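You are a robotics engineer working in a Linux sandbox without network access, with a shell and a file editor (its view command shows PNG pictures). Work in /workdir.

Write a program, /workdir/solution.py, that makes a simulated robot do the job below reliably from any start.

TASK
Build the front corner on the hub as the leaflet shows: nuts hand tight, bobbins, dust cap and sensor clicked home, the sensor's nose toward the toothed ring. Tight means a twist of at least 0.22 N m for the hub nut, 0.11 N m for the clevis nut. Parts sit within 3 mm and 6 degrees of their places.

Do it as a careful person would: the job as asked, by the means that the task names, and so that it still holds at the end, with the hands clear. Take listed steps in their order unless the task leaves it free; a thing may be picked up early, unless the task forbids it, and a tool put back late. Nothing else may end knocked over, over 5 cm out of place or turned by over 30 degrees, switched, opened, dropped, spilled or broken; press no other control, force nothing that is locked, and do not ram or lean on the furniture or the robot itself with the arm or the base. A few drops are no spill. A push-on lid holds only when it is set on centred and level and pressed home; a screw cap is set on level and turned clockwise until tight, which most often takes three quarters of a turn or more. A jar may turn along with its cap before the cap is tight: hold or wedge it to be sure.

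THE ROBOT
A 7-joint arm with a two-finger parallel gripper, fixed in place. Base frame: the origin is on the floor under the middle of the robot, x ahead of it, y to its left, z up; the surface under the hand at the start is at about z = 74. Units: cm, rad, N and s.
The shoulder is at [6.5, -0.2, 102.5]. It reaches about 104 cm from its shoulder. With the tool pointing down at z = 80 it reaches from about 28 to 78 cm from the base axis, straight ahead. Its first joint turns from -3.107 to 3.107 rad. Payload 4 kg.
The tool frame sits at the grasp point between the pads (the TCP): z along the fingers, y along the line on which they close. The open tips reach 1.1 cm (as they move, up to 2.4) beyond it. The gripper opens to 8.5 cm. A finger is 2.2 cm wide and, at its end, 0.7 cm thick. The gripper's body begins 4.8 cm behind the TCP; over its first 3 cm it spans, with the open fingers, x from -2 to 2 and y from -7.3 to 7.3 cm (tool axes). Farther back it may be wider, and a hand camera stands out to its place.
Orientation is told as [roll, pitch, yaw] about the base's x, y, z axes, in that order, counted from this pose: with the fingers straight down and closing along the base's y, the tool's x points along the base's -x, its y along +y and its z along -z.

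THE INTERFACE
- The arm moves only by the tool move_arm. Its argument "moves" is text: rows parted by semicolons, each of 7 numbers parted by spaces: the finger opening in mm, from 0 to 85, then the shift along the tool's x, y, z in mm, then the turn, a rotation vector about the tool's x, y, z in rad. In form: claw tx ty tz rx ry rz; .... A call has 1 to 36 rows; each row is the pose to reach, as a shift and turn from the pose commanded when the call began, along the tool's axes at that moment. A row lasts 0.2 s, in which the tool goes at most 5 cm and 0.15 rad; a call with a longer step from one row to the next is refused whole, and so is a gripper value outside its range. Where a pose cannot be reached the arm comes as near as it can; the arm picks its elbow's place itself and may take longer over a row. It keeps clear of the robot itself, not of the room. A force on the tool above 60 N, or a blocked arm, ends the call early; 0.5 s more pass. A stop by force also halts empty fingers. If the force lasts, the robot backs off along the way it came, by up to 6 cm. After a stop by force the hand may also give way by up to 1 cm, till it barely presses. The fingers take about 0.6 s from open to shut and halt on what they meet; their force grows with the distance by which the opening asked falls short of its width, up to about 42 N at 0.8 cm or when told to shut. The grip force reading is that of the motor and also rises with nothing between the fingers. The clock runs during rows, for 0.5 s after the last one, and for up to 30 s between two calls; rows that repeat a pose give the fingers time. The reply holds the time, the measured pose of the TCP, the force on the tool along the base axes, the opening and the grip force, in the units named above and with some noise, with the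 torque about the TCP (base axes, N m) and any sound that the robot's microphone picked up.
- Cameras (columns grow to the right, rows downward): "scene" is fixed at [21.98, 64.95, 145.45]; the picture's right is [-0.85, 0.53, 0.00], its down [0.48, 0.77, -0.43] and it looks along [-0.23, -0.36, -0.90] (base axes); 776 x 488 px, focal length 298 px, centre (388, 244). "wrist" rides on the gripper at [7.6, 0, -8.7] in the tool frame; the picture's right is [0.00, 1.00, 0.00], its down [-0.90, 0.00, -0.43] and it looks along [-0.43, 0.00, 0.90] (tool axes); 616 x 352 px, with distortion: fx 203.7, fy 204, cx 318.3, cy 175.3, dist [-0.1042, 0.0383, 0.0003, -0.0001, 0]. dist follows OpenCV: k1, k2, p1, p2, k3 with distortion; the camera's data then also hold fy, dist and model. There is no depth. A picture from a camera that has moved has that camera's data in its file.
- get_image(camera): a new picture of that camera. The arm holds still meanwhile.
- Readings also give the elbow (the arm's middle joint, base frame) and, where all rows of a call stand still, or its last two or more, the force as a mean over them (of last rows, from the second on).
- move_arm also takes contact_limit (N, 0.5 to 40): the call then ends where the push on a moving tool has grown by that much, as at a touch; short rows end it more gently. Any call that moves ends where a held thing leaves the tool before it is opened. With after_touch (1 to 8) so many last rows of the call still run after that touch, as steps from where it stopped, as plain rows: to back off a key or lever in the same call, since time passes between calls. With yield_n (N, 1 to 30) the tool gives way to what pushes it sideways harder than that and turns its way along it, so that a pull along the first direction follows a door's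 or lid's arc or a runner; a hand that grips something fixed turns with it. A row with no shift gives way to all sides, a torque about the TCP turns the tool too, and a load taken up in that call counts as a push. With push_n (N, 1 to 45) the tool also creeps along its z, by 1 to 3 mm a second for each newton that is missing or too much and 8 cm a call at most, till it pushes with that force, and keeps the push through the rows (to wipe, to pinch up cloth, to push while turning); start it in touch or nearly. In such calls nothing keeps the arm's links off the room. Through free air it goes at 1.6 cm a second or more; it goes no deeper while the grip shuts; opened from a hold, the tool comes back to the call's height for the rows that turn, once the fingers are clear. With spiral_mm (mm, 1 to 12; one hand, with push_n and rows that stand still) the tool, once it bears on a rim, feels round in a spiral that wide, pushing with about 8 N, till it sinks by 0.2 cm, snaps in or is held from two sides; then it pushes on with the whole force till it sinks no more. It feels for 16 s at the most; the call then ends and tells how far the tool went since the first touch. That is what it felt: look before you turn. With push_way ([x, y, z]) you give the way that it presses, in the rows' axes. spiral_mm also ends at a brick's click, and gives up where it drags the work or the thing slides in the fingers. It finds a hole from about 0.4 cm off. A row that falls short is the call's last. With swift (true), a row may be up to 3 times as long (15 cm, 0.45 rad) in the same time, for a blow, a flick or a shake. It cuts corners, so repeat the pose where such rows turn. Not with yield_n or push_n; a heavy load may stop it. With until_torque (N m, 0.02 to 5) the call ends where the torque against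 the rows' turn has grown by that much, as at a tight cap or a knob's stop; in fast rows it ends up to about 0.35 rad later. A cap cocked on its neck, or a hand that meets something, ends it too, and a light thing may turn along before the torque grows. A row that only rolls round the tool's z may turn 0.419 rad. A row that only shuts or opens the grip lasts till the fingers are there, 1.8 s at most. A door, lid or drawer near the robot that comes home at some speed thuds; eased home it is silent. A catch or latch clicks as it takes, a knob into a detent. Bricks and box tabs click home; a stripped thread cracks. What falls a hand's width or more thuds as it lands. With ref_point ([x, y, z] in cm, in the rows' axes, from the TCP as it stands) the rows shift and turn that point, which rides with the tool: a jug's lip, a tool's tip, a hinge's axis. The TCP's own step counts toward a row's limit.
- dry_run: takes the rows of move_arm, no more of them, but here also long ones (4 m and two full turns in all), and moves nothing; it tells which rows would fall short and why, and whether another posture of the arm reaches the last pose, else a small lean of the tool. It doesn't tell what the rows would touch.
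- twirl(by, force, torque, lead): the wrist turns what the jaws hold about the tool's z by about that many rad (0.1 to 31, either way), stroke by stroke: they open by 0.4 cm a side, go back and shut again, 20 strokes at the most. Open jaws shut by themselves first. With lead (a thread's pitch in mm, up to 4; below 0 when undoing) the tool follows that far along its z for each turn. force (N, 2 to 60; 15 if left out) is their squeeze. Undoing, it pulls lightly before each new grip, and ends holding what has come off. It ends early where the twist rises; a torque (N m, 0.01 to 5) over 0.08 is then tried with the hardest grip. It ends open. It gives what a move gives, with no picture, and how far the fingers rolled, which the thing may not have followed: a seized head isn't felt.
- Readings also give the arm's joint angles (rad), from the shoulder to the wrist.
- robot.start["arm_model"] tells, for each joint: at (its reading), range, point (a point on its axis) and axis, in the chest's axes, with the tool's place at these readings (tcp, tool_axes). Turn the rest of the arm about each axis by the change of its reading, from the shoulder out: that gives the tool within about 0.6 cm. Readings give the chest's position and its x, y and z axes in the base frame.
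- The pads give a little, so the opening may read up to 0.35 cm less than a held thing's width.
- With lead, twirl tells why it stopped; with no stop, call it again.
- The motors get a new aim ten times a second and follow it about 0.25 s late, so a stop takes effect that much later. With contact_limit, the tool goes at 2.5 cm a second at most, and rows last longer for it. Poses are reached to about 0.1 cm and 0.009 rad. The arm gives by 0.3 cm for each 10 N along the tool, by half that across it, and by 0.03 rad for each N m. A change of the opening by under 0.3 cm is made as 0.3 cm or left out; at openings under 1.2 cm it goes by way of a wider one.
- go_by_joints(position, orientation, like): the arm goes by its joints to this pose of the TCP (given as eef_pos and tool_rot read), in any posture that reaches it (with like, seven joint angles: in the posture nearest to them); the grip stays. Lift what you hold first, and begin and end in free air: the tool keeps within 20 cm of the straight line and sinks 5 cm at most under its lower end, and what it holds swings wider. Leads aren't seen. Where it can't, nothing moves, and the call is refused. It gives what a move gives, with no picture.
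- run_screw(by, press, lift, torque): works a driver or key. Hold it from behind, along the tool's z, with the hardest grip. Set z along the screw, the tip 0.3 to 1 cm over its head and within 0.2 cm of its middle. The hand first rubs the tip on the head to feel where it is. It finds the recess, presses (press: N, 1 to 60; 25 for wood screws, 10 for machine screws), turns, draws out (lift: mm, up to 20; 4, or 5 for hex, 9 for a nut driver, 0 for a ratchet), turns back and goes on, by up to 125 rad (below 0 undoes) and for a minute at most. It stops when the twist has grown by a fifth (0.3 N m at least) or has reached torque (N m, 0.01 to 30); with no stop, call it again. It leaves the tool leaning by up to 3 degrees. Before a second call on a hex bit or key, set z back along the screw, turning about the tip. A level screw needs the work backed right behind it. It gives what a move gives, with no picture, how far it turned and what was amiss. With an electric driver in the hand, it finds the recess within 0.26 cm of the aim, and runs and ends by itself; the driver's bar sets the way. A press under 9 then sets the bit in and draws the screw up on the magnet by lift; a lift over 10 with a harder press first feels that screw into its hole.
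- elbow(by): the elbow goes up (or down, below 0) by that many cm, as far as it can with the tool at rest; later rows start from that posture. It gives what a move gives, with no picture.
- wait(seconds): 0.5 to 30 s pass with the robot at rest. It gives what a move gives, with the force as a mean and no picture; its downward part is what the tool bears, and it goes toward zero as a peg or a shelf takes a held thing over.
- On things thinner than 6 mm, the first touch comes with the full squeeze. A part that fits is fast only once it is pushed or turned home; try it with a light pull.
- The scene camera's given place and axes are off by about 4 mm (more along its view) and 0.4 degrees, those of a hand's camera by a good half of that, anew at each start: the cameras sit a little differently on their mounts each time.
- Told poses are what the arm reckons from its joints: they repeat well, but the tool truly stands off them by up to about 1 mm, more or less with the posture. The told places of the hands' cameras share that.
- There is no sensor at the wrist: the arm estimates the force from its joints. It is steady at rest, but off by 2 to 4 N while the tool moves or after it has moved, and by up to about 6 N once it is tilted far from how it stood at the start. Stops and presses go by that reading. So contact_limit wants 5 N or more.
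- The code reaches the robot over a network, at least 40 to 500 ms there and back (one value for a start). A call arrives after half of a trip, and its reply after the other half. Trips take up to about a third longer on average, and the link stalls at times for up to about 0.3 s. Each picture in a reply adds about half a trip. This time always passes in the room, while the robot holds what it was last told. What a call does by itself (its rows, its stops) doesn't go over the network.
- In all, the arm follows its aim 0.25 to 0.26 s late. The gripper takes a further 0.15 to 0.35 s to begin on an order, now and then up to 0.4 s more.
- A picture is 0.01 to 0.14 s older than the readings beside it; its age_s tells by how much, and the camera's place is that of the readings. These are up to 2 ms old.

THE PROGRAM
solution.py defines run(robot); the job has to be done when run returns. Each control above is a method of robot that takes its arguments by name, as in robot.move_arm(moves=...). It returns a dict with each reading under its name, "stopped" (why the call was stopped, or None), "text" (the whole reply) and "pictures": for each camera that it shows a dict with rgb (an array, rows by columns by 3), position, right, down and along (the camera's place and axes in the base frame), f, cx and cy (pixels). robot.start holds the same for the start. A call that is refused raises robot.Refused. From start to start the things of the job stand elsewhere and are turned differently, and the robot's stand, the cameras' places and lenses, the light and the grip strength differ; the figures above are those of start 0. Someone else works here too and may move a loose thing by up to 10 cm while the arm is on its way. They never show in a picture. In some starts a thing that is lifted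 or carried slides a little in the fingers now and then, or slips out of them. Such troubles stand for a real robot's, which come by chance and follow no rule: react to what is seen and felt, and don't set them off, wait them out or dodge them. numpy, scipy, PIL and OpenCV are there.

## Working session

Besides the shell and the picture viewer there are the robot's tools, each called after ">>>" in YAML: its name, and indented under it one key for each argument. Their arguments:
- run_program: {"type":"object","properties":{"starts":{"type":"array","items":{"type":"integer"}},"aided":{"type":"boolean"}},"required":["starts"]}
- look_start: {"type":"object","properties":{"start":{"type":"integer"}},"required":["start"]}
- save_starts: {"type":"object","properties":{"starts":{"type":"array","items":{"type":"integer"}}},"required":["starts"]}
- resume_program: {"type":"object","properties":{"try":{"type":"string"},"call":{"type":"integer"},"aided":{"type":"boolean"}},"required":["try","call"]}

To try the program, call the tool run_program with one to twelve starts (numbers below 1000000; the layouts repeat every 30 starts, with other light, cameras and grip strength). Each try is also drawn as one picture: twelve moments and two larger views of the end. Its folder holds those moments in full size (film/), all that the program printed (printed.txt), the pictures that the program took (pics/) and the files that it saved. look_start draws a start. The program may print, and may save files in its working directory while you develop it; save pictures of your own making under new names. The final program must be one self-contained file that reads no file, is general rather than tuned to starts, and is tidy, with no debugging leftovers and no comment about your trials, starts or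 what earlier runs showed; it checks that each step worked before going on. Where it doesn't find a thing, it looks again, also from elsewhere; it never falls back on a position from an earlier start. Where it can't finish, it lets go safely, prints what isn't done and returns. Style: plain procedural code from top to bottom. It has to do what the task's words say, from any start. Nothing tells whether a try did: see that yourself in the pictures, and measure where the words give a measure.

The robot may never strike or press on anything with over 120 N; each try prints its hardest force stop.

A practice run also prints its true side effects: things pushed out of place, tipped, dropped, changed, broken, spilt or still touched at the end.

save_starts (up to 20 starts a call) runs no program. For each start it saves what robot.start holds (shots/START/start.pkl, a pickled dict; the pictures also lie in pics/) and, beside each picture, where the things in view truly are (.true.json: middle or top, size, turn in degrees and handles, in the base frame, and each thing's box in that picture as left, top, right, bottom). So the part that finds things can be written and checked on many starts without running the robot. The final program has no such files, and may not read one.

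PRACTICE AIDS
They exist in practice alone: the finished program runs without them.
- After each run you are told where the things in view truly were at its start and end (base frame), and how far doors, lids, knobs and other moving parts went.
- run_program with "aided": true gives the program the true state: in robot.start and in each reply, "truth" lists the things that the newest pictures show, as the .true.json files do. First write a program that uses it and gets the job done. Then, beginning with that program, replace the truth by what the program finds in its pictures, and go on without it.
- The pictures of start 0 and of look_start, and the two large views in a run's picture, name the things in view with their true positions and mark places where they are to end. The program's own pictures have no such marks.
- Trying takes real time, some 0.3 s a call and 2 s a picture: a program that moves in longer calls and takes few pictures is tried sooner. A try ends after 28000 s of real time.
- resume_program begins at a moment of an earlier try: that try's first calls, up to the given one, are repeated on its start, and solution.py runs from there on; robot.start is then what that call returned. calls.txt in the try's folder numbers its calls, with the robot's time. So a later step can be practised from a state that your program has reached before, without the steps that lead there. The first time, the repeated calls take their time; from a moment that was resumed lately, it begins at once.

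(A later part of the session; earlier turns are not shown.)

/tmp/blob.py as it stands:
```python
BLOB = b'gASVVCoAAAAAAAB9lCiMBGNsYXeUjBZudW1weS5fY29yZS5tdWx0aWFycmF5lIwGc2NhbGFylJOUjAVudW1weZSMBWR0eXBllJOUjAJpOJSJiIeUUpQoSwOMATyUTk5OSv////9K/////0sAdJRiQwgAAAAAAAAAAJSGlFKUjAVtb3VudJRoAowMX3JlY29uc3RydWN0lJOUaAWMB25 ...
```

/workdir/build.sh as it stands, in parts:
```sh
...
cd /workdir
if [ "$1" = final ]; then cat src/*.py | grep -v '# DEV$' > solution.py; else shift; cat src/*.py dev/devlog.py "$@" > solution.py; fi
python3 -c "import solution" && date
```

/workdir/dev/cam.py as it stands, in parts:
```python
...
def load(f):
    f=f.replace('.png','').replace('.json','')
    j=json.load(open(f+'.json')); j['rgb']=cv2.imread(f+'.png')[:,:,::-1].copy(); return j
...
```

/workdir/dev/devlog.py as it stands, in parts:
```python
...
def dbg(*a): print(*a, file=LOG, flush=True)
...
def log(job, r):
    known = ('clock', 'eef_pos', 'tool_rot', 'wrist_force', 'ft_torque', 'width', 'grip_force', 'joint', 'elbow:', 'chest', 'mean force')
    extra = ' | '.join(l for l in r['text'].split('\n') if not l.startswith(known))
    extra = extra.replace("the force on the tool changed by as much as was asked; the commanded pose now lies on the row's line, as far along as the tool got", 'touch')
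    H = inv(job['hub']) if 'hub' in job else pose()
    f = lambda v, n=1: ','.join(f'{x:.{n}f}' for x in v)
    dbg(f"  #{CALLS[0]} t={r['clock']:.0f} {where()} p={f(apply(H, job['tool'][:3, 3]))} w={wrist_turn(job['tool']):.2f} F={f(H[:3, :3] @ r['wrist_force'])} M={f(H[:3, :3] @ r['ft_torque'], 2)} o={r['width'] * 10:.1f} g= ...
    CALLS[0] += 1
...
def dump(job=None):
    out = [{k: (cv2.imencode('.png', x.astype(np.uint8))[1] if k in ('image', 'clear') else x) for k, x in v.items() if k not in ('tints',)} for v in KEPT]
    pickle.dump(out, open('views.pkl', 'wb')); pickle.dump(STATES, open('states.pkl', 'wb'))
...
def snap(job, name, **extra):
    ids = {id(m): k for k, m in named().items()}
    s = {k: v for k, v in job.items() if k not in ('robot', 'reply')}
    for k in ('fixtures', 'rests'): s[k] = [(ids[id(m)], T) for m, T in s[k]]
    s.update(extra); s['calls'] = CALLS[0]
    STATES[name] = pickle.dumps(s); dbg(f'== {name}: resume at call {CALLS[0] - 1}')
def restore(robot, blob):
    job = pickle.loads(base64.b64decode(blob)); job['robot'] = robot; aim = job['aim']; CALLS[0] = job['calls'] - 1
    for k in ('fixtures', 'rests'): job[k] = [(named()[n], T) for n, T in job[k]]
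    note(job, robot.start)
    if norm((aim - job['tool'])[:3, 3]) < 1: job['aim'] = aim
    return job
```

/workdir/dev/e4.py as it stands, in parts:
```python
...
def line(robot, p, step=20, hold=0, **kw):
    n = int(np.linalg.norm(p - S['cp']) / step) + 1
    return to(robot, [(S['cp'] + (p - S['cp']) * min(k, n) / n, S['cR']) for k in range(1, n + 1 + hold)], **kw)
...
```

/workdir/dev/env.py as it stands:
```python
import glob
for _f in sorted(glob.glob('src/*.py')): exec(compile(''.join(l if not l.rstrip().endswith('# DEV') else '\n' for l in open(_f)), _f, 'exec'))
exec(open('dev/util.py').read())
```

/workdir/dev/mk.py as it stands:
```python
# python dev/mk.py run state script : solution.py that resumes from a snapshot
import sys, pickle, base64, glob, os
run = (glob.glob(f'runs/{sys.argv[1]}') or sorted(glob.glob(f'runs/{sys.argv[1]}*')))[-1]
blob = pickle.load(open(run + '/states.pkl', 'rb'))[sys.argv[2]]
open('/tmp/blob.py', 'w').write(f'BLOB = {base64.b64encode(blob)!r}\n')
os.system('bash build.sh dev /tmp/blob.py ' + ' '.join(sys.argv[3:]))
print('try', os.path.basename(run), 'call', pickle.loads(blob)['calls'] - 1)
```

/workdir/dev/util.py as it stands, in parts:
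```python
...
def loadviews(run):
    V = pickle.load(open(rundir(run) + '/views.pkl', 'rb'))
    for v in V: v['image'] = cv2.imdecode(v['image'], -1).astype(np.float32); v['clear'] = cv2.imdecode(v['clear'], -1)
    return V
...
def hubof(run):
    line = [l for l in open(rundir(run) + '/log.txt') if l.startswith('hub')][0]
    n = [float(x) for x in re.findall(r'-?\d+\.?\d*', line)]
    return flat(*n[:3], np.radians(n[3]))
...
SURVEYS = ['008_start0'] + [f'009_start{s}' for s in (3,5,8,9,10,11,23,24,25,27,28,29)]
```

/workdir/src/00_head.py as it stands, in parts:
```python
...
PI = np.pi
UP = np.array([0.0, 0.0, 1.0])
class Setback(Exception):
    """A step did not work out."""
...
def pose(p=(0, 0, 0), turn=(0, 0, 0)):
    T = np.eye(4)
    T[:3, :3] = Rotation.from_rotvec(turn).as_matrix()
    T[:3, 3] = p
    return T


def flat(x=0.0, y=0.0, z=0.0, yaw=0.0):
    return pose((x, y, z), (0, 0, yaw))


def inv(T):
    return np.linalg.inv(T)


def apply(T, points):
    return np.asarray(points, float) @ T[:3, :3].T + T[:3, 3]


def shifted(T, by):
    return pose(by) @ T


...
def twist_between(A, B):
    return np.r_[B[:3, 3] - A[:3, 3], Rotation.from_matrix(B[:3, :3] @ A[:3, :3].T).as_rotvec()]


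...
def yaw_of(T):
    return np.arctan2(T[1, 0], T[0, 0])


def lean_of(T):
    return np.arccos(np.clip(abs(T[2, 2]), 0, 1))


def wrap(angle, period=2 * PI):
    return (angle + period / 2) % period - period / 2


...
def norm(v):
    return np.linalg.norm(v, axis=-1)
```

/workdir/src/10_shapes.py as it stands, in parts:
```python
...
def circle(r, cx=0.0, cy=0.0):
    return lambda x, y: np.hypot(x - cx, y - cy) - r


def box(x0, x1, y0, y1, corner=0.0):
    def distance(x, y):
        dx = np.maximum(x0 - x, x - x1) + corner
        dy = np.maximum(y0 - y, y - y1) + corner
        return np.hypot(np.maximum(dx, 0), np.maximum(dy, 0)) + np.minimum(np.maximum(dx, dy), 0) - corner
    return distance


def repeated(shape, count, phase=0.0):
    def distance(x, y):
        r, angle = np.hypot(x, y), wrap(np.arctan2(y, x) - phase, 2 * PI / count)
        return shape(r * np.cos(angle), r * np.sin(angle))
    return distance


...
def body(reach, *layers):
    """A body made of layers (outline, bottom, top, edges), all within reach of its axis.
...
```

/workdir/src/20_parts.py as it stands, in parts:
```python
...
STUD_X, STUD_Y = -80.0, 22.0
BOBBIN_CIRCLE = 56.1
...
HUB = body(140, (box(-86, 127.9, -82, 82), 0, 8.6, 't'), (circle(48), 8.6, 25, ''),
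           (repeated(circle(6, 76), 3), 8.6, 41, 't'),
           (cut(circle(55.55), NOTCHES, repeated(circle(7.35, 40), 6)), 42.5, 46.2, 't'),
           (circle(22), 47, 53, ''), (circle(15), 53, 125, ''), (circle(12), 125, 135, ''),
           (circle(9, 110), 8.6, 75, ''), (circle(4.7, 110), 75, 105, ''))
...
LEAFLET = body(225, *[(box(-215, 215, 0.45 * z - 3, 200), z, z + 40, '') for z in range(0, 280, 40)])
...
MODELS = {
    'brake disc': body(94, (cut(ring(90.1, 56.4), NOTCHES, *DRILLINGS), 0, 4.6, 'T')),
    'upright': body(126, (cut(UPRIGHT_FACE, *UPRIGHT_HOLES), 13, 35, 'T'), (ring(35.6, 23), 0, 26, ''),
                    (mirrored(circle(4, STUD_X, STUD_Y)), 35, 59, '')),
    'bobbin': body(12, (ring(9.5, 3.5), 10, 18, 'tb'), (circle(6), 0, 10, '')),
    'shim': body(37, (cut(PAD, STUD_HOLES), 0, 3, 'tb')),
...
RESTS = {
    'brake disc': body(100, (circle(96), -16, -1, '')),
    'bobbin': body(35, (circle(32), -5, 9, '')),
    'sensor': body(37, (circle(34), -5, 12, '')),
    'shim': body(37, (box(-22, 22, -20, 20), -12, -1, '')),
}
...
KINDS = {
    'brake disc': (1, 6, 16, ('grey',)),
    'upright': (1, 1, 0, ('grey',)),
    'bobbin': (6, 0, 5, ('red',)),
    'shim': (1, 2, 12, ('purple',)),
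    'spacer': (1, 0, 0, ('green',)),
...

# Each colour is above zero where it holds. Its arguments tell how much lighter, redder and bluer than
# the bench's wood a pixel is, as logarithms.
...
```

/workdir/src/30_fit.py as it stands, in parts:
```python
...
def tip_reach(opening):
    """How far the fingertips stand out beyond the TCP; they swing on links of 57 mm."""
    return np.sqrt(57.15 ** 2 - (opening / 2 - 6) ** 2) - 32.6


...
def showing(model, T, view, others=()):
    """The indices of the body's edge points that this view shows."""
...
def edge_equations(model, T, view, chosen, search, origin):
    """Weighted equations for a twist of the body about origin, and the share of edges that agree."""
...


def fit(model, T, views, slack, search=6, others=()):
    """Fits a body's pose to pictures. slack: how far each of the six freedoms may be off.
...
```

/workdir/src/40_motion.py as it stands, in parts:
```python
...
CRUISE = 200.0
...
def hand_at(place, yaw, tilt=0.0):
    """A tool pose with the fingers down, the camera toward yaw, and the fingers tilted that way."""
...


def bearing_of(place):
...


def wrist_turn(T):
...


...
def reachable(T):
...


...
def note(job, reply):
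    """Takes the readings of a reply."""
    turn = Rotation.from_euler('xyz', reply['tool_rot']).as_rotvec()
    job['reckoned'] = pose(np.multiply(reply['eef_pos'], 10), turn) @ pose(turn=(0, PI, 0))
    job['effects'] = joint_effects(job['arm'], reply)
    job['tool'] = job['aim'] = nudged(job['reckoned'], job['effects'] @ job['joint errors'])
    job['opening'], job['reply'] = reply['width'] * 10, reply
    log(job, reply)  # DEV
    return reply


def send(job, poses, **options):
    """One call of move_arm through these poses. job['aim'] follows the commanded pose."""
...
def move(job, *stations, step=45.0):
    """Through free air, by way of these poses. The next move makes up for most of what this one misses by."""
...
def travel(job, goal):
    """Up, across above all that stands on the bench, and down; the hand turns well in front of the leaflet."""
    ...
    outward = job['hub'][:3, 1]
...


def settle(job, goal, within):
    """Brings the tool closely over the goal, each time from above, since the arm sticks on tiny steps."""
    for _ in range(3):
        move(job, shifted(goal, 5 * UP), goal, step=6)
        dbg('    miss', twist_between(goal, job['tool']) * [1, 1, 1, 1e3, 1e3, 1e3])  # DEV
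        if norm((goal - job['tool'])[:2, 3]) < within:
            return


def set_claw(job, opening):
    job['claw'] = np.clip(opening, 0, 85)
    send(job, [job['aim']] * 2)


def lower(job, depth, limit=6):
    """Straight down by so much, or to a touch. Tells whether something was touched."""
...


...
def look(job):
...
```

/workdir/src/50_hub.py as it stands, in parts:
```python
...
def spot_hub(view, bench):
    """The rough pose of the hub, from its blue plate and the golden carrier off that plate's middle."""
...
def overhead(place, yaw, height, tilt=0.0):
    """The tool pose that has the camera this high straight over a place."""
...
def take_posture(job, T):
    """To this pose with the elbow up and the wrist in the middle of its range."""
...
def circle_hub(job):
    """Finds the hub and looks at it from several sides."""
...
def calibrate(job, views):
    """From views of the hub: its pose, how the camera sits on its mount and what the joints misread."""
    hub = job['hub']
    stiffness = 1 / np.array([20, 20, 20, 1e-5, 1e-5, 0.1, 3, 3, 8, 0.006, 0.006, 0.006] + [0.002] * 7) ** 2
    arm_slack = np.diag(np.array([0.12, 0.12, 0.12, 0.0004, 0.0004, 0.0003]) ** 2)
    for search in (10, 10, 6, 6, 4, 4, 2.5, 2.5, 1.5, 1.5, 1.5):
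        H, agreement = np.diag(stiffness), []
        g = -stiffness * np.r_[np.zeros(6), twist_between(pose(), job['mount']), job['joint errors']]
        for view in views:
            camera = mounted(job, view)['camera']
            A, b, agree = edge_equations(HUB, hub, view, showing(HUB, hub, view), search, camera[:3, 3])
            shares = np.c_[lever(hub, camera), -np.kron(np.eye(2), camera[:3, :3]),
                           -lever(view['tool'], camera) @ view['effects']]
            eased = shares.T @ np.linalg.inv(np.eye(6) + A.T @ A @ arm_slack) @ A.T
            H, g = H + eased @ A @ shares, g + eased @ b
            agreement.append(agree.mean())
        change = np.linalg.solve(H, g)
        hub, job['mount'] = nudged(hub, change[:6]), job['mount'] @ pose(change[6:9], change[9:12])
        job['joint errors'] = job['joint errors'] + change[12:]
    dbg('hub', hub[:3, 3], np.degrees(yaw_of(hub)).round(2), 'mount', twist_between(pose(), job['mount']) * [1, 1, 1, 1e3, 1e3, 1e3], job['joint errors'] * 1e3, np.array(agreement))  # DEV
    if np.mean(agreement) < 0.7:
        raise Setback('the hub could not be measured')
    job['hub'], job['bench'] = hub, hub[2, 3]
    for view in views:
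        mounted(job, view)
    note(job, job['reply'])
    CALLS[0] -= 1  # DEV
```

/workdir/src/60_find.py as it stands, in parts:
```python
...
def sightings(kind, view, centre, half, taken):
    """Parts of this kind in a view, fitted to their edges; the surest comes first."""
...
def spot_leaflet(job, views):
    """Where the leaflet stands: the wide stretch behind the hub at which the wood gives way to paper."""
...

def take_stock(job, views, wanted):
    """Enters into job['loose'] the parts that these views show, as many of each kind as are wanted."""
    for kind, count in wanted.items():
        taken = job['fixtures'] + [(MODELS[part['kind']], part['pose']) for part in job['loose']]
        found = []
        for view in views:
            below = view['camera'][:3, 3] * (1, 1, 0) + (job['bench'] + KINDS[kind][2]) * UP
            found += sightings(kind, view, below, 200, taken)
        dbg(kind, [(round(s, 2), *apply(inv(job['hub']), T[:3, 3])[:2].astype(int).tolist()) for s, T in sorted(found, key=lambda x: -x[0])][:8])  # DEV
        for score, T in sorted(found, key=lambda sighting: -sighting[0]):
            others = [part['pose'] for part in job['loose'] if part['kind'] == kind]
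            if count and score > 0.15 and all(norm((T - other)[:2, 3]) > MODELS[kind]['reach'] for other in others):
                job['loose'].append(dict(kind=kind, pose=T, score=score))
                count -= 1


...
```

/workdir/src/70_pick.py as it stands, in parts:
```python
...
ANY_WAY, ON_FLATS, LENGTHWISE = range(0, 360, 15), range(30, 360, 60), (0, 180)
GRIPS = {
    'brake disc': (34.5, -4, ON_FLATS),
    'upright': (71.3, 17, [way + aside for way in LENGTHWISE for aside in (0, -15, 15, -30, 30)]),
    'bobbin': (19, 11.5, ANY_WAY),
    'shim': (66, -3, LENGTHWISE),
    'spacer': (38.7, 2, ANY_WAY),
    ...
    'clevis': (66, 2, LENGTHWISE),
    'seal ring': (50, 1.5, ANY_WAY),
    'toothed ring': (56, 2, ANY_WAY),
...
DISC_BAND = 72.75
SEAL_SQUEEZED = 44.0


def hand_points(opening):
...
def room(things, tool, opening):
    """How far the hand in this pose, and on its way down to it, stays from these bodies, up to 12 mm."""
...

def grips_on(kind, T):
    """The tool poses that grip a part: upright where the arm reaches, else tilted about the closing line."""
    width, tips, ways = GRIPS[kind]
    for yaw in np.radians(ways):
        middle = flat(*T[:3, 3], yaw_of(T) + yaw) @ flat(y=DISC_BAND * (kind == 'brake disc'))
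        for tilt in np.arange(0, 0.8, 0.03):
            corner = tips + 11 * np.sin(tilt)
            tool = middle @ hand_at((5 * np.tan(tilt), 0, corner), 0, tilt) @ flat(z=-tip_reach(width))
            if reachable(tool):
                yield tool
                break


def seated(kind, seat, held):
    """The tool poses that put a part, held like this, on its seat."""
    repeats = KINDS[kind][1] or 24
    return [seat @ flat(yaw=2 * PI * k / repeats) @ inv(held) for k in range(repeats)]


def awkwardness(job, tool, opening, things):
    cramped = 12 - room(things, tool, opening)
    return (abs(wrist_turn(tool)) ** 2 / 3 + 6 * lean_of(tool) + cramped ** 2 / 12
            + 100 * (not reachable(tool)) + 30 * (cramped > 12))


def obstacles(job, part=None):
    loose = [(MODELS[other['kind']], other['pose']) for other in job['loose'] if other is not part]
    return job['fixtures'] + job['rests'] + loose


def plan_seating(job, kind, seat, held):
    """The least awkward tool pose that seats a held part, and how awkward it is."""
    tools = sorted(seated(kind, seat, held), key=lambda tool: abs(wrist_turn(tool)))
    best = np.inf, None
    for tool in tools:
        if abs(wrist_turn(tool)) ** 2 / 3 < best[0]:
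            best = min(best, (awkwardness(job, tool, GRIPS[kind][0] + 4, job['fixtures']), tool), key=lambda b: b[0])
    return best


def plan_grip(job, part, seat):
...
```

```bash
cd /workdir && grep -o "'[a-z_ ]*':" runs/024_start0/log.txt | tr '\n' ' '; python3 - <<'E'
s=open('src/20_parts.py').read()
s=s.replace("""    'brake disc': body(100, (circle(96), -16, -1, '')),""","""    'brake disc': body(100, (repeated(box(26, 38, -95, 95), 2), -16, 0, 'T')),""")
s=s.replace("""# Each colour is above zero""","""# The leaflet's steps: the part, what it is fitted to, its seat there, how far above the seat it begins to
# engage, and how far above the seat the hand is done with lowering it.
STEPS = [dict(zip(('kind', 'base', 'seat', 'entry', 'short'), row)) for row in (
    ('brake disc', 'hub', flat(z=41.6), 8, 11),
    *[('bobbin', 'hub', flat(yaw=PI / 6 + k * PI / 3) @ flat(BOBBIN_CIRCLE, 0, 37), 10, 1.5)
      for k in (0, 3, 1, 4, 2, 5)],
    ('seal ring', 'hub', flat(z=53.6), 82, 12),
    ('bearing', 'hub', flat(z=62), 73, 5),
    ('spacer', 'hub', flat(z=74.5), 61, 0),
    ('upright', 'hub', flat(z=62), 73, 0),
    ('bearing', 'hub', flat(z=88.5), 47, 7),
    ('toothed ring', 'hub', flat(z=102), 33, 0),
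    ('hub nut', 'hub', flat(z=112), 23, 6.3),
    ('dust cap', 'hub', flat(z=126), 9, 1),
    ('sensor', 'upright', flat(45, 0, 22.8), 12, 1.3),
    ('shim', 'upright', flat(STUD_X, 0, 35), 24, 3.5),
    ('clevis', 'upright', flat(STUD_X, 0, 38), 21, 0),
    ('clevis nut', 'upright', flat(STUD_X, STUD_Y, 50), 9, 6.6),
    ('clevis nut', 'upright', flat(STUD_X, -STUD_Y, 50), 9, 6.6))]
CLICKING = ('bobbin', 'dust cap', 'sensor')

# The pitch, and the torque to tighten to in N m: about twice the least that counts as tight.
THREADS = {'hub nut': (1.5, 0.45), 'clevis nut': (1.25, 0.22)}

# Each colour is above zero""")
open('src/20_parts.py','w').write(s)

s=open('src/40_motion.py').read()
s=s.replace("""    log(job, reply)  # DEV
""","""    job['clicked'] = job['clicked'] or 'snap' in reply['text']
    log(job, reply)  # DEV
""")
open('src/40_motion.py','w').write(s)

s=open('src/60_find.py').read()
a=s.index('def take_stock'); 
s=s[:a]+'''def loose_bodies(job, but=None):
    return [(MODELS[part['kind']], part['pose']) for part in job['loose'] if part is not but]


def rest_under(kind, T, view):
    """The rest that a part is laid out on. The disc's rails show through its hole."""
    turns = [T @ flat(yaw=k * PI / 3) for k in range(3 if kind == 'brake disc' else 1)]
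    return RESTS[kind], max(turns, key=lambda turned: len(turns) > 1 and fit(
        RESTS[kind], turned, [view], (1, 1, 0, 0, 0, 0.02), 2.5, [(MODELS[kind], T)])[1])


def take_stock(job, views):
    """Lists in job['loose'] the parts that are still to be fitted, as these views show them."""
    job['loose'] = []
    for kind in KINDS:
        count = sum(step['kind'] == kind for step in job['to do'])
        taken = job['fixtures'] + loose_bodies(job)
        found = []
        for view in views if count else []:
            below = view['camera'][:3, 3] * (1, 1, 0) + (job['bench'] + KINDS[kind][2]) * UP
            found += [(score, T, view) for score, T in sightings(kind, view, below, 200, taken)]
        dbg(kind, [(round(s, 2), *apply(inv(job['hub']), T[:3, 3])[:2].astype(int).tolist()) for s, T, _ in sorted(found, key=lambda x: -x[0])][:8])  # DEV
        for score, T, view in sorted(found, key=lambda sighting: -sighting[0]):
            others = [part['pose'] for part in job['loose'] + job['mistaken'] if part['kind'] == kind]
            if count and score > 0.15 and all(norm((T - other)[:2, 3]) > MODELS[kind]['reach'] for other in others):
                job['loose'].append(dict(kind=kind, pose=T, score=score))
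                count -= 1
                if kind in RESTS and not job['surveys']:
                    job['rests'].append(rest_under(kind, T, view))
    job['surveys'] += 1


def survey(job):
    """Pictures of the whole bench around the hub, each time from somewhat different places."""
    views = []
    shift = (0, 70, -70)[job['surveys'] % 3]
    near = [(along, -110, 290, 0.15) for along in (-280, 50, 380)]
    far = [(along, 80, 330, 0.45) for along in (380, 50, -280)]
    for along, outward, height, tilt in near + far:
        place = apply(job['hub'], (along + shift, outward, 0))
        (move if views else travel)(job, overhead(place, yaw_of(job['hub']) + PI / 2, height, tilt))
        views.append(look(job))
    return views

'''
open('src/60_find.py','w').write(s)

s=open('src/70_pick.py').read()
a=s.index('def grips_on'); 
s=s[:a].replace("'seal ring': (50, 1.5, ANY_WAY)","'seal ring': (50, 2.5, ANY_WAY)")+'''def grips_on(kind, T):
    """The tool poses that grip a part: upright where the arm reaches, else tilted about the closing line."""
    width, tips, ways = GRIPS[kind]
    for yaw in np.radians(ways):
        for aside in (-DISC_BAND, DISC_BAND) if kind == 'brake disc' else (0,):
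            middle = flat(*T[:3, 3], yaw_of(T) + yaw) @ flat(y=aside)
            for tilt in np.arange(0, 0.8, 0.03):
                corner = tips + 11 * np.sin(tilt)
                tool = middle @ hand_at((5 * np.tan(tilt), 0, corner), 0, tilt) @ flat(z=-tip_reach(width))
                if reachable(tool):
                    yield tool
                    break


def awkwardness(tool, opening, things):
    cramped = 12 - room(things, tool, opening)
    return (wrist_turn(tool) ** 2 / 3 + 6 * lean_of(tool) + cramped ** 2 / 12
            + IMPOSSIBLE * (not reachable(tool) or cramped > 12))


def obstacles(job, but=None):
    return job['fixtures'] + job['rests'] + loose_bodies(job, but)


def seatings(job, step, held):
    """The tool poses that would put a part, held like this, on its seat."""
    repeats = KINDS[step['kind']][1] or 24
    return [job[step['base']] @ step['seat'] @ flat(yaw=2 * PI * k / repeats) @ inv(held) for k in range(repeats)]


def plan_seating(job, step, held):
    """The least awkward tool pose that seats a held part, and how awkward it is."""
    best, opening = (np.inf, None), GRIPS[step['kind']][0] + 4
    for tool in sorted(seatings(job, step, held), key=lambda tool: abs(wrist_turn(tool))):
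        if wrist_turn(tool) ** 2 / 3 < best[0]:
            cost = awkwardness(shifted(tool, (step['short'] + 2) * UP), opening, job['fixtures'])
            best = min(best, (cost, tool), key=lambda plan: plan[0])
    return best


def plan_grip(job, part, step):
    """The tool pose and the opening for taking a part so that it can also be seated."""
    kind, things, plans = part['kind'], obstacles(job, part), []
    for tool in grips_on(kind, part['pose']):
        for play in (16, 8):
            opening = min(GRIPS[kind][0] + play, 85)
            plans.append((awkwardness(tool, opening, things) + 16 / play, tool, opening))
    if not plans:
        raise Setback(f'the {kind} is out of reach')
    best = np.inf, None, None
    for cost, tool, opening in sorted(plans, key=lambda plan: plan[0]):
        if cost < best[0]:
            cost += min(plan_seating(job, step, inv(tool) @ part['pose'])[0], IMPOSSIBLE / 2)
            best = min(best, (cost, tool, opening), key=lambda plan: plan[0])
    dbg('    plan', kind, round(best[0], 1), 'lean', round(lean_of(best[1]), 2), best[2])  # DEV
    return best[1:]


def look_closely(job, part):
    """Measures a loose part anew from the present pose."""
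    view = look(job)
    found = sightings(part['kind'], view, part['pose'][:3, 3], 110, job['fixtures'] + loose_bodies(job, part))
    dbg('    close', part['kind'], [(round(s, 2), twist_between(part['pose'], T).round(2)) for s, T in found[:2]])  # DEV
    if not found or found[0][0] < 0.4:
        job['mistaken'].append(part)
        raise Setback(f"the {part['kind']} is not where it was seen")
    part['pose'] = found[0][1]
    view['fits'].append((part['kind'], part['pose']))  # DEV


def take(job, part, step):
    """Grips a loose part and lifts it. job['held'] is then its pose in the tool's frame."""
    kind = part['kind']
    tool, job['claw'] = plan_grip(job, part, step)
    for _ in range(4):
        travel(job, shifted(tool, 55 * UP))
        look_closely(job, part)
        before, (tool, job['claw']) = tool, plan_grip(job, part, step)
        if norm((tool - before)[:3, 3]) < 10 and abs(wrap(yaw_of(tool) - yaw_of(before))) < 0.6:
            break
    move(job, shifted(tool, 50 * UP), shifted(tool, 35 * UP))
    move(job, shifted(tool, 22 * UP), step=10)
    lower(job, job['tool'][2, 3] - tool[2, 3], 8)
    dbg('    miss', twist_between(tool, job['tool']) * [1, 1, 1, 1e3, 1e3, 1e3])  # DEV
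    if job['tool'][2, 3] > tool[2, 3] + 3:
        raise Setback(f'the fingers met something on their way to the {kind}')
    set_claw(job, SEAL_SQUEEZED if kind == 'seal ring' else 0)
    if not gripping(job, kind):
        raise Setback(f'the fingers did not close well on the {kind}')
    job['held'] = inv(tool) @ part['pose']
    job['held'][[0, 2], 3] = (inv(job['tool']) @ part['pose'])[[0, 2], 3]
    job['loose'] = [other for other in job['loose'] if other is not part]
    move(job, shifted(job['aim'], 25 * UP), step=8)


def gripping(job, kind):
    return abs(job['opening'] - (SEAL_SQUEEZED + 3 if kind == 'seal ring' else GRIPS[kind][0] - 1)) < 4.5


def measure_held(job, kind, view):
    """Finds how the part lies in the fingers now; it may have slid or turned between the pads."""
    model, held = MODELS[kind], job['held']
    if kind == 'seal ring':
        shape, *rest = model['layers'][0]
        model = body(30, (lambda x, y: shape(x / 1.02, y * GRIPS[kind][0] / job['opening']), *rest))
        held = held @ flat(yaw=yaw_of(held))
    own = [dict(view, camera=inv(view['tool']) @ view['camera'])]
    loosely, closely = (4, 0.7, 2, 0.03, 0.15, 0.05), (2, 0.5, 0.3, 0.005, 0.008, 0.02)
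    seen, agreement = fit(model, held, own, loosely)
    if agreement < 0.85:
        slides = [pose((x, 0, 15), (0, turn, 0)) @ flat(z=-15) for x in (-12, -6, 0, 6, 12) for turn in (-0.3, 0, 0.3)]
        seen, agreement = max((fit(model, slide @ held, own, loosely) for slide in slides), key=lambda r: r[1])
    change = twist_between(held, seen)
    dbg('    held', kind, round(agreement, 2), change * [1, 1, 1, 1e3, 1e3, 1e3], seen[:3, 3])  # DEV
    view['fits'].append((kind, view['tool'] @ seen))  # DEV
    if agreement < 0.6 or not gripping(job, kind):
        raise Setback(f'the {kind} is not in the fingers as it was')
    if abs(change[2]) < 1.5 and norm(change[3:5]) < 0.06:
        seen = fit(model, shifted(held, change[:3] * (1, 1, 0)), own, closely, 2.5)[0]
        dbg('      closely', twist_between(held, seen) * [1, 1, 1, 1e3, 1e3, 1e3])  # DEV
    return seen

'''
s=s.replace("SEAL_SQUEEZED = 44.0\n","SEAL_SQUEEZED = 44.0\nIMPOSSIBLE = 100.0\n")
open('src/70_pick.py','w').write(s)
E
cat > src/80_place.py <<'E'

# ---------------------------------------------------------------- fitting a part

def measure_base(job, step, view, hiding):
    """The pose of what the part is fitted to, as this very view shows it."""
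    model = MODELS.get(step['base'], HUB)
    others = [thing for thing in job['fixtures'] if thing[0] is not model and thing[0] is not LEAFLET]
    seen, agreement = fit(model, job[step['base']], [view], (1, 1, 0.2, 0, 0, 0.01), 2.5, others + hiding)
    dbg('    base', round(agreement, 2), (twist_between(pose(), inv(job[step['base']]) @ seen) * [1, 1, 1, 1e3, 1e3, 1e3])[[0, 1, 2, 5]])  # DEV
    view['fits'].append((step['base'], seen))  # DEV
    return seen if agreement > 0.6 else job[step['base']]


def line_up(job, step):
    """Brings the held part just above where it engages. Returns the tool pose that would seat it."""
    kind = step['kind']
    tightest = pose((110, 0, 13) if kind == 'upright' else (0, 0, 0))
    for turn in range(5):
        view = look(job)
        held = measure_held(job, kind, view)
        if norm((held - job['held'])[:3, 3]) > 1.5 or norm(twist_between(job['held'], held)[3:5]) > 0.06:
            job['held'] = held
        seen = {**job, step['base']: measure_base(job, step, view, [(MODELS[kind], view['tool'] @ held)])}
        cost, tool = plan_seating(seen, step, held)
        if cost >= IMPOSSIBLE:
            raise Setback(f'the {kind} cannot be fitted the way it is held')
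        if turn:
            tool = min(seatings(seen, step, held), key=lambda T: norm(twist_between(job['tool'], T)[3:]))
        if kind == 'brake disc':
            tips = flat(z=held[2, 3])  # leaning outward keeps the hand's knuckle off the spindle
            tool = tool @ tips @ pose(turn=(-0.02 * np.sign(held[1, 3]), 0, 0)) @ inv(tips)
        goal = shifted(tool, (step['entry'] + 3) * UP)
        miss = twist_between(goal @ held @ tightest, job['tool'] @ held @ tightest)
        dbg('    off', miss * [1, 1, 1, 1e3, 1e3, 1e3], 'cost', round(cost, 1))  # DEV
        if norm(miss[:2]) < 0.4 + 0.1 * turn and abs(miss[2]) < 1.5 and norm(miss[3:]) < 0.02:
            break
        if not turn:
            move(job, shifted(goal, (job['aim'] - goal)[2, 3] * UP), shifted(goal, 12 * UP), step=25)
        settle(job, goal, held @ tightest)
    return tool, held


def slide_on(job, step, tool):
    """Lowers the lined-up part; where it catches on a rim, feels for the way in. Tells whether it went on."""
    enough = tool[2, 3] + step['short']
    lowest = enough if step['kind'] == 'seal ring' else max(enough - 4, job['bench'] + PALM_OVER_SPINDLE)
    for limit in (6, 10, 10):
        lower(job, job['aim'][2, 3] - lowest, limit)
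        dbg('    left', round(job['tool'][2, 3] - enough, 1))  # DEV
        if job['tool'][2, 3] < enough + 1.5:
            return True
        if limit > 6:
            send(job, [job['aim']] * 4, push_n=8, spiral_mm=3)
            dbg('    left', round(job['tool'][2, 3] - enough, 1))  # DEV
            send(job, [job['tool']] * 2)
            if job['tool'][2, 3] < enough + 1.5:
                return True
    return False


def let_go(job, kind):
    """Opens the fingers a little and draws them up past the part."""
    set_claw(job, GRIPS[kind][0] + (4.5 if kind == 'brake disc' else 8))
    away = (job['aim'] - job['hub'])[:3, 3] * (1, 1, 0) * 0.03 * (kind == 'brake disc')
    job['held'] = None
    move(job, shifted(job['aim'], away + 5 * UP), shifted(job['aim'], away + 28 * UP), step=10)


def click_home(job, step, seat):
    """Presses on the part's top with shut fingers until it clicks."""
    kind = step['kind']
    tool = hand_at(seat[:3, 3] + (MODELS[kind]['height'] + tip_reach(0)) * UP, yaw_of(job['aim']))
    set_claw(job, 0)
    move(job, shifted(tool, 6 * UP), step=10)
    lower(job, 10)
    dbg('    top at', round(job['tool'][2, 3] - tool[2, 3], 1))  # DEV
    if abs(job['tool'][2, 3] - tool[2, 3] - 1) < 3:
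        for force in (20, 33, 45):
            if not job['clicked']:
                send(job, [job['aim']] * 6, push_n=force)
        for _ in range(3):
            if not job['clicked']:
                send(job, [shifted(job['aim'], -2 * UP)] * 3)
    dbg('    top at', round(job['tool'][2, 3] - tool[2, 3], 1))  # DEV
    move(job, shifted(tool, 10 * UP), step=15)
    if not job['clicked']:
        raise Setback(f'the {kind} did not click')


def screw_down(job, step, seat):
    """Runs the nut down from the top of its thread and tightens it."""
    kind = step['kind']
    (pitch, torque), (width, tips, _) = THREADS[kind], GRIPS[kind]
    set_claw(job, width + 8)
    job['held'], left = None, step['short']
    for _ in range(8):
        tool = hand_at(seat[:3, 3] + (max(left, 0) + tips + tip_reach(width)) * UP, yaw_of(job['tool']))
        send(job, [shifted(tool, 3 * UP)] * 2 + [tool] * 3)
        reply = note(job, job['robot'].twirl(by=10 * PI / 3, force=15, torque=torque, lead=pitch))
        job['claw'], left = job['opening'], left - reply['fingers rolled'] * pitch / (2 * PI)
        dbg('    left', round(left, 2))  # DEV
        if reply['stopped']:
            break
    job['claw'] = width + 20
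    send(job, [job['aim']] * 3 + [shifted(job['aim'], rise * UP) for rise in (8, 20, 50, 90)])
    take_posture(job, hand_at(job['aim'][:3, 3], bearing_of(seat[:3, 3])))
    if 'torque asked' not in (reply['stopped'] or ''):
        raise Setback(f'the {kind} did not come tight')


def inspect(job, step, expected):
    """Looks whether the part sits on its seat. Returns its pose."""
    kind, seat = step['kind'], job[step['base']] @ step['seat']
    job['claw'] = 85 if kind == 'brake disc' else max(job['claw'], 45)
    move(job, shifted(job['aim'], (max(seat[2, 3] + 85, job['bench'] + 165) - job['aim'][2, 3]) * UP))
    view = look(job)
    turns = (0, 0.35, 0.7) if kind in THREADS else (0,)
    seen, agreement = max((fit(MODELS[kind], expected @ flat(z=z, yaw=yaw), [view], (0.7, 0.7, 3, 0.02, 0.02, 0.15), 4,
                               job['fixtures']) for z in (0, 4) for yaw in turns), key=lambda result: result[1])
    off = apply(inv(seat), seen[:3, 3])
    dbg('RES', kind, round(agreement, 2), off, 'lean', round(lean_of(seen), 3), 'yaw', round(wrap(yaw_of(inv(seat) @ seen), 2 * PI / (KINDS[kind][1] or 1)), 3))  # DEV
    view['fits'].append((kind, seen))  # DEV
    if agreement < 0.6 or norm(off) > 2.5 or lean_of(seen) > 0.06:
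        raise Setback(f'the {kind} does not sit on its seat')
    return seen


def fit_part(job, step):
    """Brings the held part to its seat and makes it fast there."""
    kind = step['kind']
    tool = plan_seating(job, step, job['held'])[1]
    travel(job, shifted(tool, max(job['bench'] + CRUISE - tool[2, 3], step['entry'] + 25) * UP))
    job['clicked'] = False
    for _ in range(3):
        tool, held = line_up(job, step)
        if kind == 'brake disc' or slide_on(job, step, tool):
            break
        move(job, shifted(job['tool'], (tool - job['tool'])[2, 3] * UP + (step['entry'] + 15) * UP), step=8)
    else:
        raise Setback(f'the {kind} does not go on')
    seat = tool @ held
    if kind in THREADS:
        screw_down(job, step, seat)
    else:
        let_go(job, kind)
    if kind in CLICKING:
        click_home(job, step, seat)
    seen = inspect(job, step, seat)
    job['fixtures'].append((MODELS[kind], seen))
    if kind == 'upright':
        job['upright'] = flat(*seen[:2, 3], seat[2, 3], yaw_of(seen))

E
cat > src/90_run.py <<'E'

# ---------------------------------------------------------------- the job

def prepare(job):
    """Measures the hub and the camera, and finds the parts."""
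    views = circle_hub(job)
    calibrate(job, views)
    bench_views = survey(job)
    calibrate(job, views + bench_views)
    job['fixtures'] = [(HUB, job['hub'])] + spot_leaflet(job, bench_views[3:])
    take_stock(job, bench_views)


def do_step(job, step):
    part = [part for part in job['loose'] if part['kind'] == step['kind']][0]
    take(job, part, step)
    fit_part(job, step)


def run(robot):
    job = {'robot': robot, 'arm': robot.start['arm_model'], 'claw': 85, 'mount': pose(), 'camera shifts': [],
           'joint errors': np.zeros(7), 'to do': list(STEPS), 'loose': [], 'mistaken': [], 'rests': [],
           'surveys': 0, 'held': None, 'clicked': False}
    job = resumed(robot) or job  # DEV
    if 'hub' not in job:  # DEV
        note(job, robot.start)  # DEV
        prepare(job)  # DEV
    try:
        while job['to do']:
            snap(job, str(len(STEPS) - len(job['to do'])) + ' ' + job['to do'][0]['kind'])  # DEV
            do_step(job, job['to do'][0])
            job['to do'].pop(0)
    finally:
        dump()  # DEV
E
python3 - <<'E'
s=open('src/40_motion.py').read()
a=s.index('def settle'); b=s.index('def set_claw')
s=s[:a]+'''def settle(job, goal, point):
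    """Brings a point of the tool closely over its goal, each time from above, since the arm sticks on tiny steps."""
    for _ in range(3):
        sag = (job['tool'] - job['aim'])[:3, :3] @ point[:3, 3]
        move(job, shifted(goal, 5 * UP - sag), shifted(goal, -sag), step=6)
        dbg('    miss', twist_between(goal @ point, job['tool'] @ point) * [1, 1, 1, 1e3, 1e3, 1e3])  # DEV
        if norm(((goal - job['tool']) @ point)[:2, 3]) < 0.45:
            return


'''+s[b:]
open('src/40_motion.py','w').write(s)
s=open('src/50_hub.py').read()
s=s.replace("""            A, b, agree = edge_equations(HUB, hub, view, showing(HUB, hub, view), search, camera[:3, 3])
""","""            chosen = showing(HUB, hub, view)
            if len(chosen) < 200:
                continue
            A, b, agree = edge_equations(HUB, hub, view, chosen, search, camera[:3, 3])
""")
open('src/50_hub.py','w').write(s)
s=open('dev/devlog.py').read()
s+='''def resumed(robot):
    if 'BLOB' not in globals(): return None
    job = restore(robot, BLOB); job['to do'] = STEPS[len(STEPS) - len(job['to do']):]
    return job
'''
open('dev/devlog.py','w').write(s)
s=open('dev/mk.py').read()
s=s.replace("blob = pickle.load(open(run + '/states.pkl', 'rb'))[sys.argv[2]]","blob = [b for k, b in pickle.load(open(run + '/states.pkl', 'rb')).items() if sys.argv[2] in (k, k.split()[0])][0]")
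open('dev/mk.py','w').write(s)
E
bash build.sh dev
```

```text
'stopped': 'clock': 'eef_pos': 'tool_rot': 'wrist_force': 'mean force': 'ft_torque': 'width': 'grip_force': 'joint angles': 'elbow': 'chest position': 'chest axes': 'fingers rolled': 'strokes': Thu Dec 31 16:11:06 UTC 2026
```

>>> run_program:
  starts: [0]

```text
start 0: the program crashed; ended at 129 s after 50 calls; force stops 0; side effects: fc disc is still touched; picture: runs/027_start0/film.png
truly, at the start (base frame, cm): floating brake disc middle [22.6, 65.4, 75.8], turned -20.0 degrees; seal ring middle [12.8, 51.4, 74.4], turned -176.0 degrees; wheel bearing middle [29.4, 29.7, 74.6], turned -55.0 degrees; bearing spacer middle [22.8, 39.1, 74.7], turned 105.0 degrees; front upright middle [75.8, 32.1, 76.9], turned -79.0 degrees; wheel bearing middle [54.4, 48.0, 74.6], turned -110.0 degrees; toothed speed ring middle [38.9, 24.8, 74.5], turned -76.0 degrees; camber shim middle [68.6, 19.1, 75.3], turned 21.0 degrees; ball joint clevis middle [49.6, 12.0, 74.6], turned 87.0 degrees; drive bobbin middle [-2.0, 58.9, 75.4], turned -47.0 degrees; drive bobbin middle [0.9, 55.9, 75.4], turned -47.0 degrees; drive bobbin middle [3.8, 52.8, 75.4], turned -47.0 degrees; drive bobbin middle [1.1, 61.8, 75.4], turned -47.0 degrees; drive bobbin middle [4.0, 58.7, 75.4], turned -47.0 degrees; drive bobbin middle [6.8, 55.7, 75.4], turned -47.0 degrees; hub nut middle [43.1, 17.3, 74.6], turned -36.0 degrees
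truly, at the end (base frame, cm): floating brake disc middle [37.5, 44.6, 92.3], turned 15.0 degrees; seal ring middle [12.8, 51.4, 74.4], turned -176.0 degrees; wheel bearing middle [29.4, 29.7, 74.6], turned -55.0 degrees; bearing spacer middle [22.8, 39.1, 74.7], turned 105.0 degrees; front upright middle [75.8, 32.1, 76.9], turned -79.0 degrees; wheel bearing middle [54.4, 48.0, 74.6], turned -110.0 degrees; toothed speed ring middle [38.9, 24.8, 74.5], turned -76.0 degrees; camber shim middle [68.6, 19.1, 75.3], turned 21.0 degrees; ball joint clevis middle [49.6, 12.0, 74.6], turned 87.0 degrees; drive bobbin middle [-2.0, 58.9, 75.4], turned -47.0 degrees; drive bobbin middle [0.9, 55.9, 75.4], turned -47.0 degrees; drive bobbin middle [3.8, 52.8, 75.4], turned -47.0 degrees; drive bobbin middle [1.1, 61.8, 75.4], turned -47.0 degrees; drive bobbin middle [4.0, 58.7, 75.4], turned -47.0 degrees; drive bobbin middle [6.8, 55.7, 75.4], turned -47.0 degrees; hub nut middle [43.1, 17.3, 74.6], turned -36.0 degrees
Traceback (most recent call last):
  File "solution.py", line 1154, in run
    do_step(job, job['to do'][0])
    ~~~~~~~^^^^^^^^^^^^^^^^^^^^^^
  File "solution.py", line 1140, in do_step
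    fit_part(job, step)
    ~~~~~~~~^^^^^^^^^^^
  File "solution.py", line 1106, in fit_part
    tool, held = line_up(job, step)
                 ~~~~~~~^^^^^^^^^^^
  File "solution.py", line 997, in line_up
    raise Setback(f'the {kind} cannot be fitted the way it is held')
<run_path>.Setback: the brake disc cannot be fitted the way it is held
```

```bash
cd /workdir; ./L | grep -vE "move<|miss" | cut -c1-210 | head -150
```

```text
runs/027_start0
  #0 t=0  p=241.0,391.7,1039.3 w=2.00 F=0.0,0.0,0.0 M=0.00,0.00,0.00 o=85.2 g=0 q3=0.0 
  #1 t=6 take_posture<find_hub p=332.1,385.8,1032.7 w=-0.00 F=-0.5,0.0,-0.2 M=-0.03,0.19,-0.14 o=85.2 g=0 q3=0.3 
  #3 t=8 take_posture<find_hub p=327.4,376.9,1032.9 w=0.00 F=0.7,0.1,-0.1 M=-0.06,0.28,-0.03 o=85.2 g=0 q3=0.0 
  #5 t=10 take_posture<find_hub p=365.8,314.2,1032.8 w=0.00 F=-2.0,1.9,0.9 M=-0.38,-0.14,-0.08 o=85.2 g=0 q3=-0.0 
  #7 t=13 take_posture<find_hub p=498.1,-0.1,1032.6 w=0.00 F=-0.6,3.8,0.5 M=-0.76,0.25,-0.14 o=85.2 g=0 q3=0.0 
  #9 t=16 take_posture<find_hub p=365.1,-315.3,1032.5 w=0.00 F=0.7,2.0,-0.4 M=-0.46,0.19,-0.02 o=85.2 g=0 q3=0.1 
  #11 t=19 take_posture<find_hub p=46.8,-438.5,1033.0 w=-0.00 F=1.0,0.5,0.5 M=0.06,0.26,-0.01 o=85.2 g=0 q3=0.0 
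  #13 t=28 take_posture<find_hub p=47.0,438.3,1032.3 w=-0.00 F=0.7,-1.6,0.4 M=0.18,0.22,0.03 o=85.2 g=0 q3=-0.1 
hub [374.32 445.66 740.25] -44.89 mount [ 2.77  1.2  -0.14  4.54 -2.52 -6.13] [ 0.    0.55 -0.42  0.25 -0.29 -0.21  0.4 ] [0.97 0.76 0.85 0.76 0.8 ]
hub [374.26 445.6  739.99] -44.96 mount [ 2.7   1.31  0.12  5.49 -2.49 -5.06] [ 0.    0.56 -0.48  0.45 -0.24 -0.07  0.3 ] [0.97 0.76 0.85 0.76 0.8  0.72 0.93]
brake disc [(0.9, -252, 42), (0.64, -252, 42)]
upright [(0.81, 348, 189), (0.79, 348, 189), (0.11, -699, -142), (0.1, 208, 251), (0.07, -269, 150), (0.07, -35, -237), (0.07, -227, 167), (0.06, 212, 264)]
bobbin [(0.91, -378, -135), (0.91, -379, -177), (0.89, -338, -178), (0.87, -336, -136), (0.84, -296, -179), (0.82, -295, -138)]
shim [(0.97, 399, 40)]
spacer [(0.85, -65, -142), (0.63, -65, -142)]
hub nut [(0.87, 232, -152), (0.84, 231, -152)]
dust cap [(0.86, 191, -45), (0.85, 192, -45)]
clevis [(0.83, 304, -132), (0.81, 305, -132), (0.19, 660, 127), (0.17, 658, 43), (0.12, 656, -128), (0.11, 144, -120), (0.11, 652, -65), (0.08, -219, -132)]
seal ring [(0.78, -223, -126), (0.78, -223, -126), (0.46, 150, -130), (0.37, 147, -130), (0.09, 240, -151)]
toothed ring [(0.78, 149, -130), (0.76, 150, -129), (0.37, -219, -126), (0.34, -223, -126)]
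bearing [(0.87, 47, -161), (0.8, 95, 143)]
sensor [(1.22, 238, 42), (0.66, 238, 42), (0.28, 248, -218), (0.22, 635, -150), (0.16, 2, -218), (0.15, -142, -221), (0.15, 219, 53), (0.13, -244, -218)]
clevis nut [(0.89, 321, -22), (0.86, 322, -22), (0.79, 380, -55), (0.72, 380, -56), (0.16, 210, 39), (0.13, 643, -143), (0.13, -216, -229), (0.13, 258, 39)]
== 0 brake disc: resume at call 35
    plan brake disc 55.5 lean 0.0 42.5
    close brake disc [(0.75, array([-0.15,  0.09,  0.16, -0.  ,  0.  , -0.  ]))]
    plan brake disc 55.4 lean 0.0 42.5
    close brake disc [(0.71, array([ 0.21, -0.11,  0.24, -0.  , -0.  ,  0.  ]))]
    plan brake disc 55.4 lean 0.0 42.5
    close brake disc [(0.75, array([-0.39,  0.22, -0.36,  0.  ,  0.  , -0.  ]))]
    plan brake disc 55.1 lean 0.0 42.5
    close brake disc [(0.72, array([ 0.41, -0.04,  0.27,  0.  , -0.  , -0.  ]))]
    plan brake disc 55.5 lean 0.0 42.5
  #46 t=122 lower<take p=-185.7,72.6,35.2 w=-0.00 F=-0.3,1.0,1.4 M=-0.18,0.10,-0.03 o=42.0 g=0 q3=0.3 
  #47 t=123 set_claw<take p=-185.8,72.5,35.0 w=-0.00 F=-0.1,0.8,2.1 M=-0.40,0.34,-0.03 o=34.5 g=42 q3=0.3 
    held brake disc 0.9 [-0.16 -0.28 -0.05 -0.71  1.33 -1.58] [ -0.26 -73.03  19.53]
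      closely [-0.17 -0.25 -0.05 -0.43  1.56 -1.03]
    base 0.83 [ 0.09 -0.18  0.02 -0.51]
    tool, held = line_up(job, step)
                 ~~~~~~~^^^^^^^^^^^
  File "solution.py", line 997, in line_up
    raise Setback(f'the {kind} cannot be fitted the way it is held')
<run_path>.Setback: the brake disc cannot be fitted the way it is held
```

```bash
cd /workdir && cat > dev/t11.py <<'E'
exec(open('dev/env.py').read())
def test(name, v, H):
    hub = spot_hub(v, 740.)
    if hub is None: print(name, 'none'); return
    out = []
    for slack, search in (((10, 10, 20, 0, 0, 0.1), 10), ((10, 10, 3, 0, 0, 0.05), 6), ((5, 5, 3, 0, 0, 0.02), 4)):
        T, q = fit(HUB, hub, [v], slack, search=search); out.append(f'{q:.2f} {twist_between(H, T)[[0, 1, 2, 5]]}')
    print(name, twist_between(H, hub)[[0, 1, 5]], *out)
V = loadviews('027')
for i in range(7): test(i, V[i], hubof('027'))
for run in SURVEYS: test(run, loadviews(run)[0], hubof(run))
H = flat(); held = inv(hand_at((72.75, 0, 19.5), PI / 2))
for z in (10, 13, 16): print(z, [round(room([(HUB, H)], flat(z=41.6 + z, yaw=k * PI / 3) @ inv(held), 38.5), 1) for k in range(6)])
E
python3 dev/t11.py | sed 's/np.float64//g'
```

```text
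Traceback (most recent call last):
  File "/workdir/dev/t11.py", line 1, in <module>
    exec(open('dev/env.py').read())
    ~~~~^^^^^^^^^^^^^^^^^^^^^^^^^^^
  File "<string>", line 2, in <module>
  File "src/90_run.py", line 34
    dump()  # DEV
IndentationError: expected an indented block after 'finally' statement on line 33
```

```bash
cd /workdir && python3 - <<'E'
s=open('src/90_run.py').read()
a=s.index("    try:\n        while job['to do']")
s=s[:a]+'''    while job['to do']:
        snap(job, str(len(STEPS) - len(job['to do'])) + ' ' + job['to do'][0]['kind'])  # DEV
        do_step(job, job['to do'][0])
        job['to do'].pop(0)
'''
open('src/90_run.py','w').write(s)
s=open('dev/devlog.py').read()
if '_run = run' not in s:
    s+='''_run = run
def run(robot):
    try: _run(robot)
    except Setback as e:
        import traceback; dbg(traceback.format_exc()); print('SETBACK', e)
    finally: dump()
'''
open('dev/devlog.py','w').write(s)
E
python3 dev/t11.py | sed 's/np.float64//g'
```

```text
0 [-6.17  5.19 -0.  ] 0.50 [-7.85  3.83 24.16 -0.01] 0.80 [-1.12  0.37  0.68 -0.01] 0.80 [-1.12  0.38  0.69 -0.01]
1 [-6.67  4.69 -0.  ] 0.52 [-8.3   3.11 24.1  -0.01] 0.81 [-1.17  0.32  0.62 -0.01] 0.81 [-1.19  0.33  0.71 -0.01]
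2 [-6.17  5.19 -0.  ] 0.56 [-5.28 -0.83 23.45 -0.01] 0.56 [-5.12 -0.61 23.19 -0.01] 0.39 [-2.44  0.29 11.56 -0.01]
3 none
4 none
5 none
6 [-2.17  0.19 -0.  ] 0.98 [ 0.74 -0.32 -1.13 -0.  ] 0.98 [ 0.69 -0.32 -1.09 -0.  ] 0.98 [ 0.65 -0.31 -1.06 -0.  ]
008_start0 [-4.92  4.66 -0.  ] 0.51 [-7.26  2.92 24.77 -0.  ] 0.80 [-0.17 -0.26  1.07  0.  ] 0.80 [-0.18 -0.25  1.08  0.  ]
009_start3 [-4.89  5.   -0.  ] 0.52 [-8.97  2.73 24.24 -0.  ] 0.80 [-0.31  0.02  1.42 -0.  ] 0.80 [-0.33  0.02  1.45 -0.  ]
009_start5 [-5.5   5.28 -0.  ] 0.50 [-8.54  3.09 25.    0.  ] 0.49 [-8.29  3.33 24.79  0.  ] 0.49 [-8.21  3.41 24.79  0.  ]
009_start8 [-4.68  5.1  -0.  ] 0.52 [-7.93  2.38 24.28 -0.  ] 0.81 [-0.21 -0.3   1.11 -0.  ] 0.81 [-0.23 -0.3   1.15 -0.  ]
009_start9 [-0.13  6.49 -0.  ] 0.50 [-3.59  7.3  24.37  0.  ] 0.81 [-0.17 -0.23  1.54  0.  ] 0.81 [-0.17 -0.22  1.55  0.  ]
009_start10 [-4.63  4.13  0.  ] 0.37 [-4.1   2.03 13.75  0.  ] 0.81 [-0.08 -0.45  1.24  0.  ] 0.81 [-0.08 -0.45  1.24  0.  ]
009_start11 [-4.62  4.9  -0.  ] 0.54 [-8.57  2.13 24.62 -0.  ] 0.81 [-0.09 -0.13  1.5  -0.  ] 0.80 [-0.09 -0.13  1.51 -0.  ]
009_start23 [ 0.57  7.21 -0.  ] 0.51 [-3.37  7.34 24.98 -0.  ] 0.81 [-0.22 -0.19  0.99 -0.  ] 0.41 [-0.45  1.45  6.46 -0.  ]
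009_start24 [-4.84  4.6  -0.  ] 0.51 [-7.47  3.18 24.5   0.  ] 0.81 [ 0.12 -0.21  1.04 -0.  ] 0.81 [ 0.12 -0.21  1.05 -0.  ]
009_start25 [-0.27  6.26 -0.  ] 0.80 [0.13 0.16 0.78 0.  ] 0.81 [0.13 0.16 0.75 0.  ] 0.81 [ 0.13  0.16  0.76 -0.  ]
009_start27 [ 0.04  6.68 -0.  ] 0.53 [-3.09  8.4  25.02 -0.  ] 0.81 [-0.36 -0.1   1.19  0.  ] 0.81 [-0.36 -0.09  1.21  0.  ]
009_start28 [-4.1   5.03 -0.  ] 0.80 [ 0.15 -0.07  1.65  0.  ] 0.81 [ 0.19 -0.07  1.56  0.  ] 0.81 [ 0.16 -0.07  1.6   0.  ]
009_start29 [ 0.67  6.84 -0.  ] 0.49 [-3.31  7.24 24.42 -0.  ] 0.50 [-2.93  7.23 24.14 -0.  ] 0.36 [-1.18  3.83 13.99 -0.  ]
10 [(-4.0), (-0.9), (-0.9), (-0.9), (-0.9), (-0.9)]
13 [(-4.0), (-0.9), (-0.9), (-0.9), (-0.9), (-0.9)]
16 [(-2.7), (2.1), (2.1), (2.1), (2.1), (2.1)]
```

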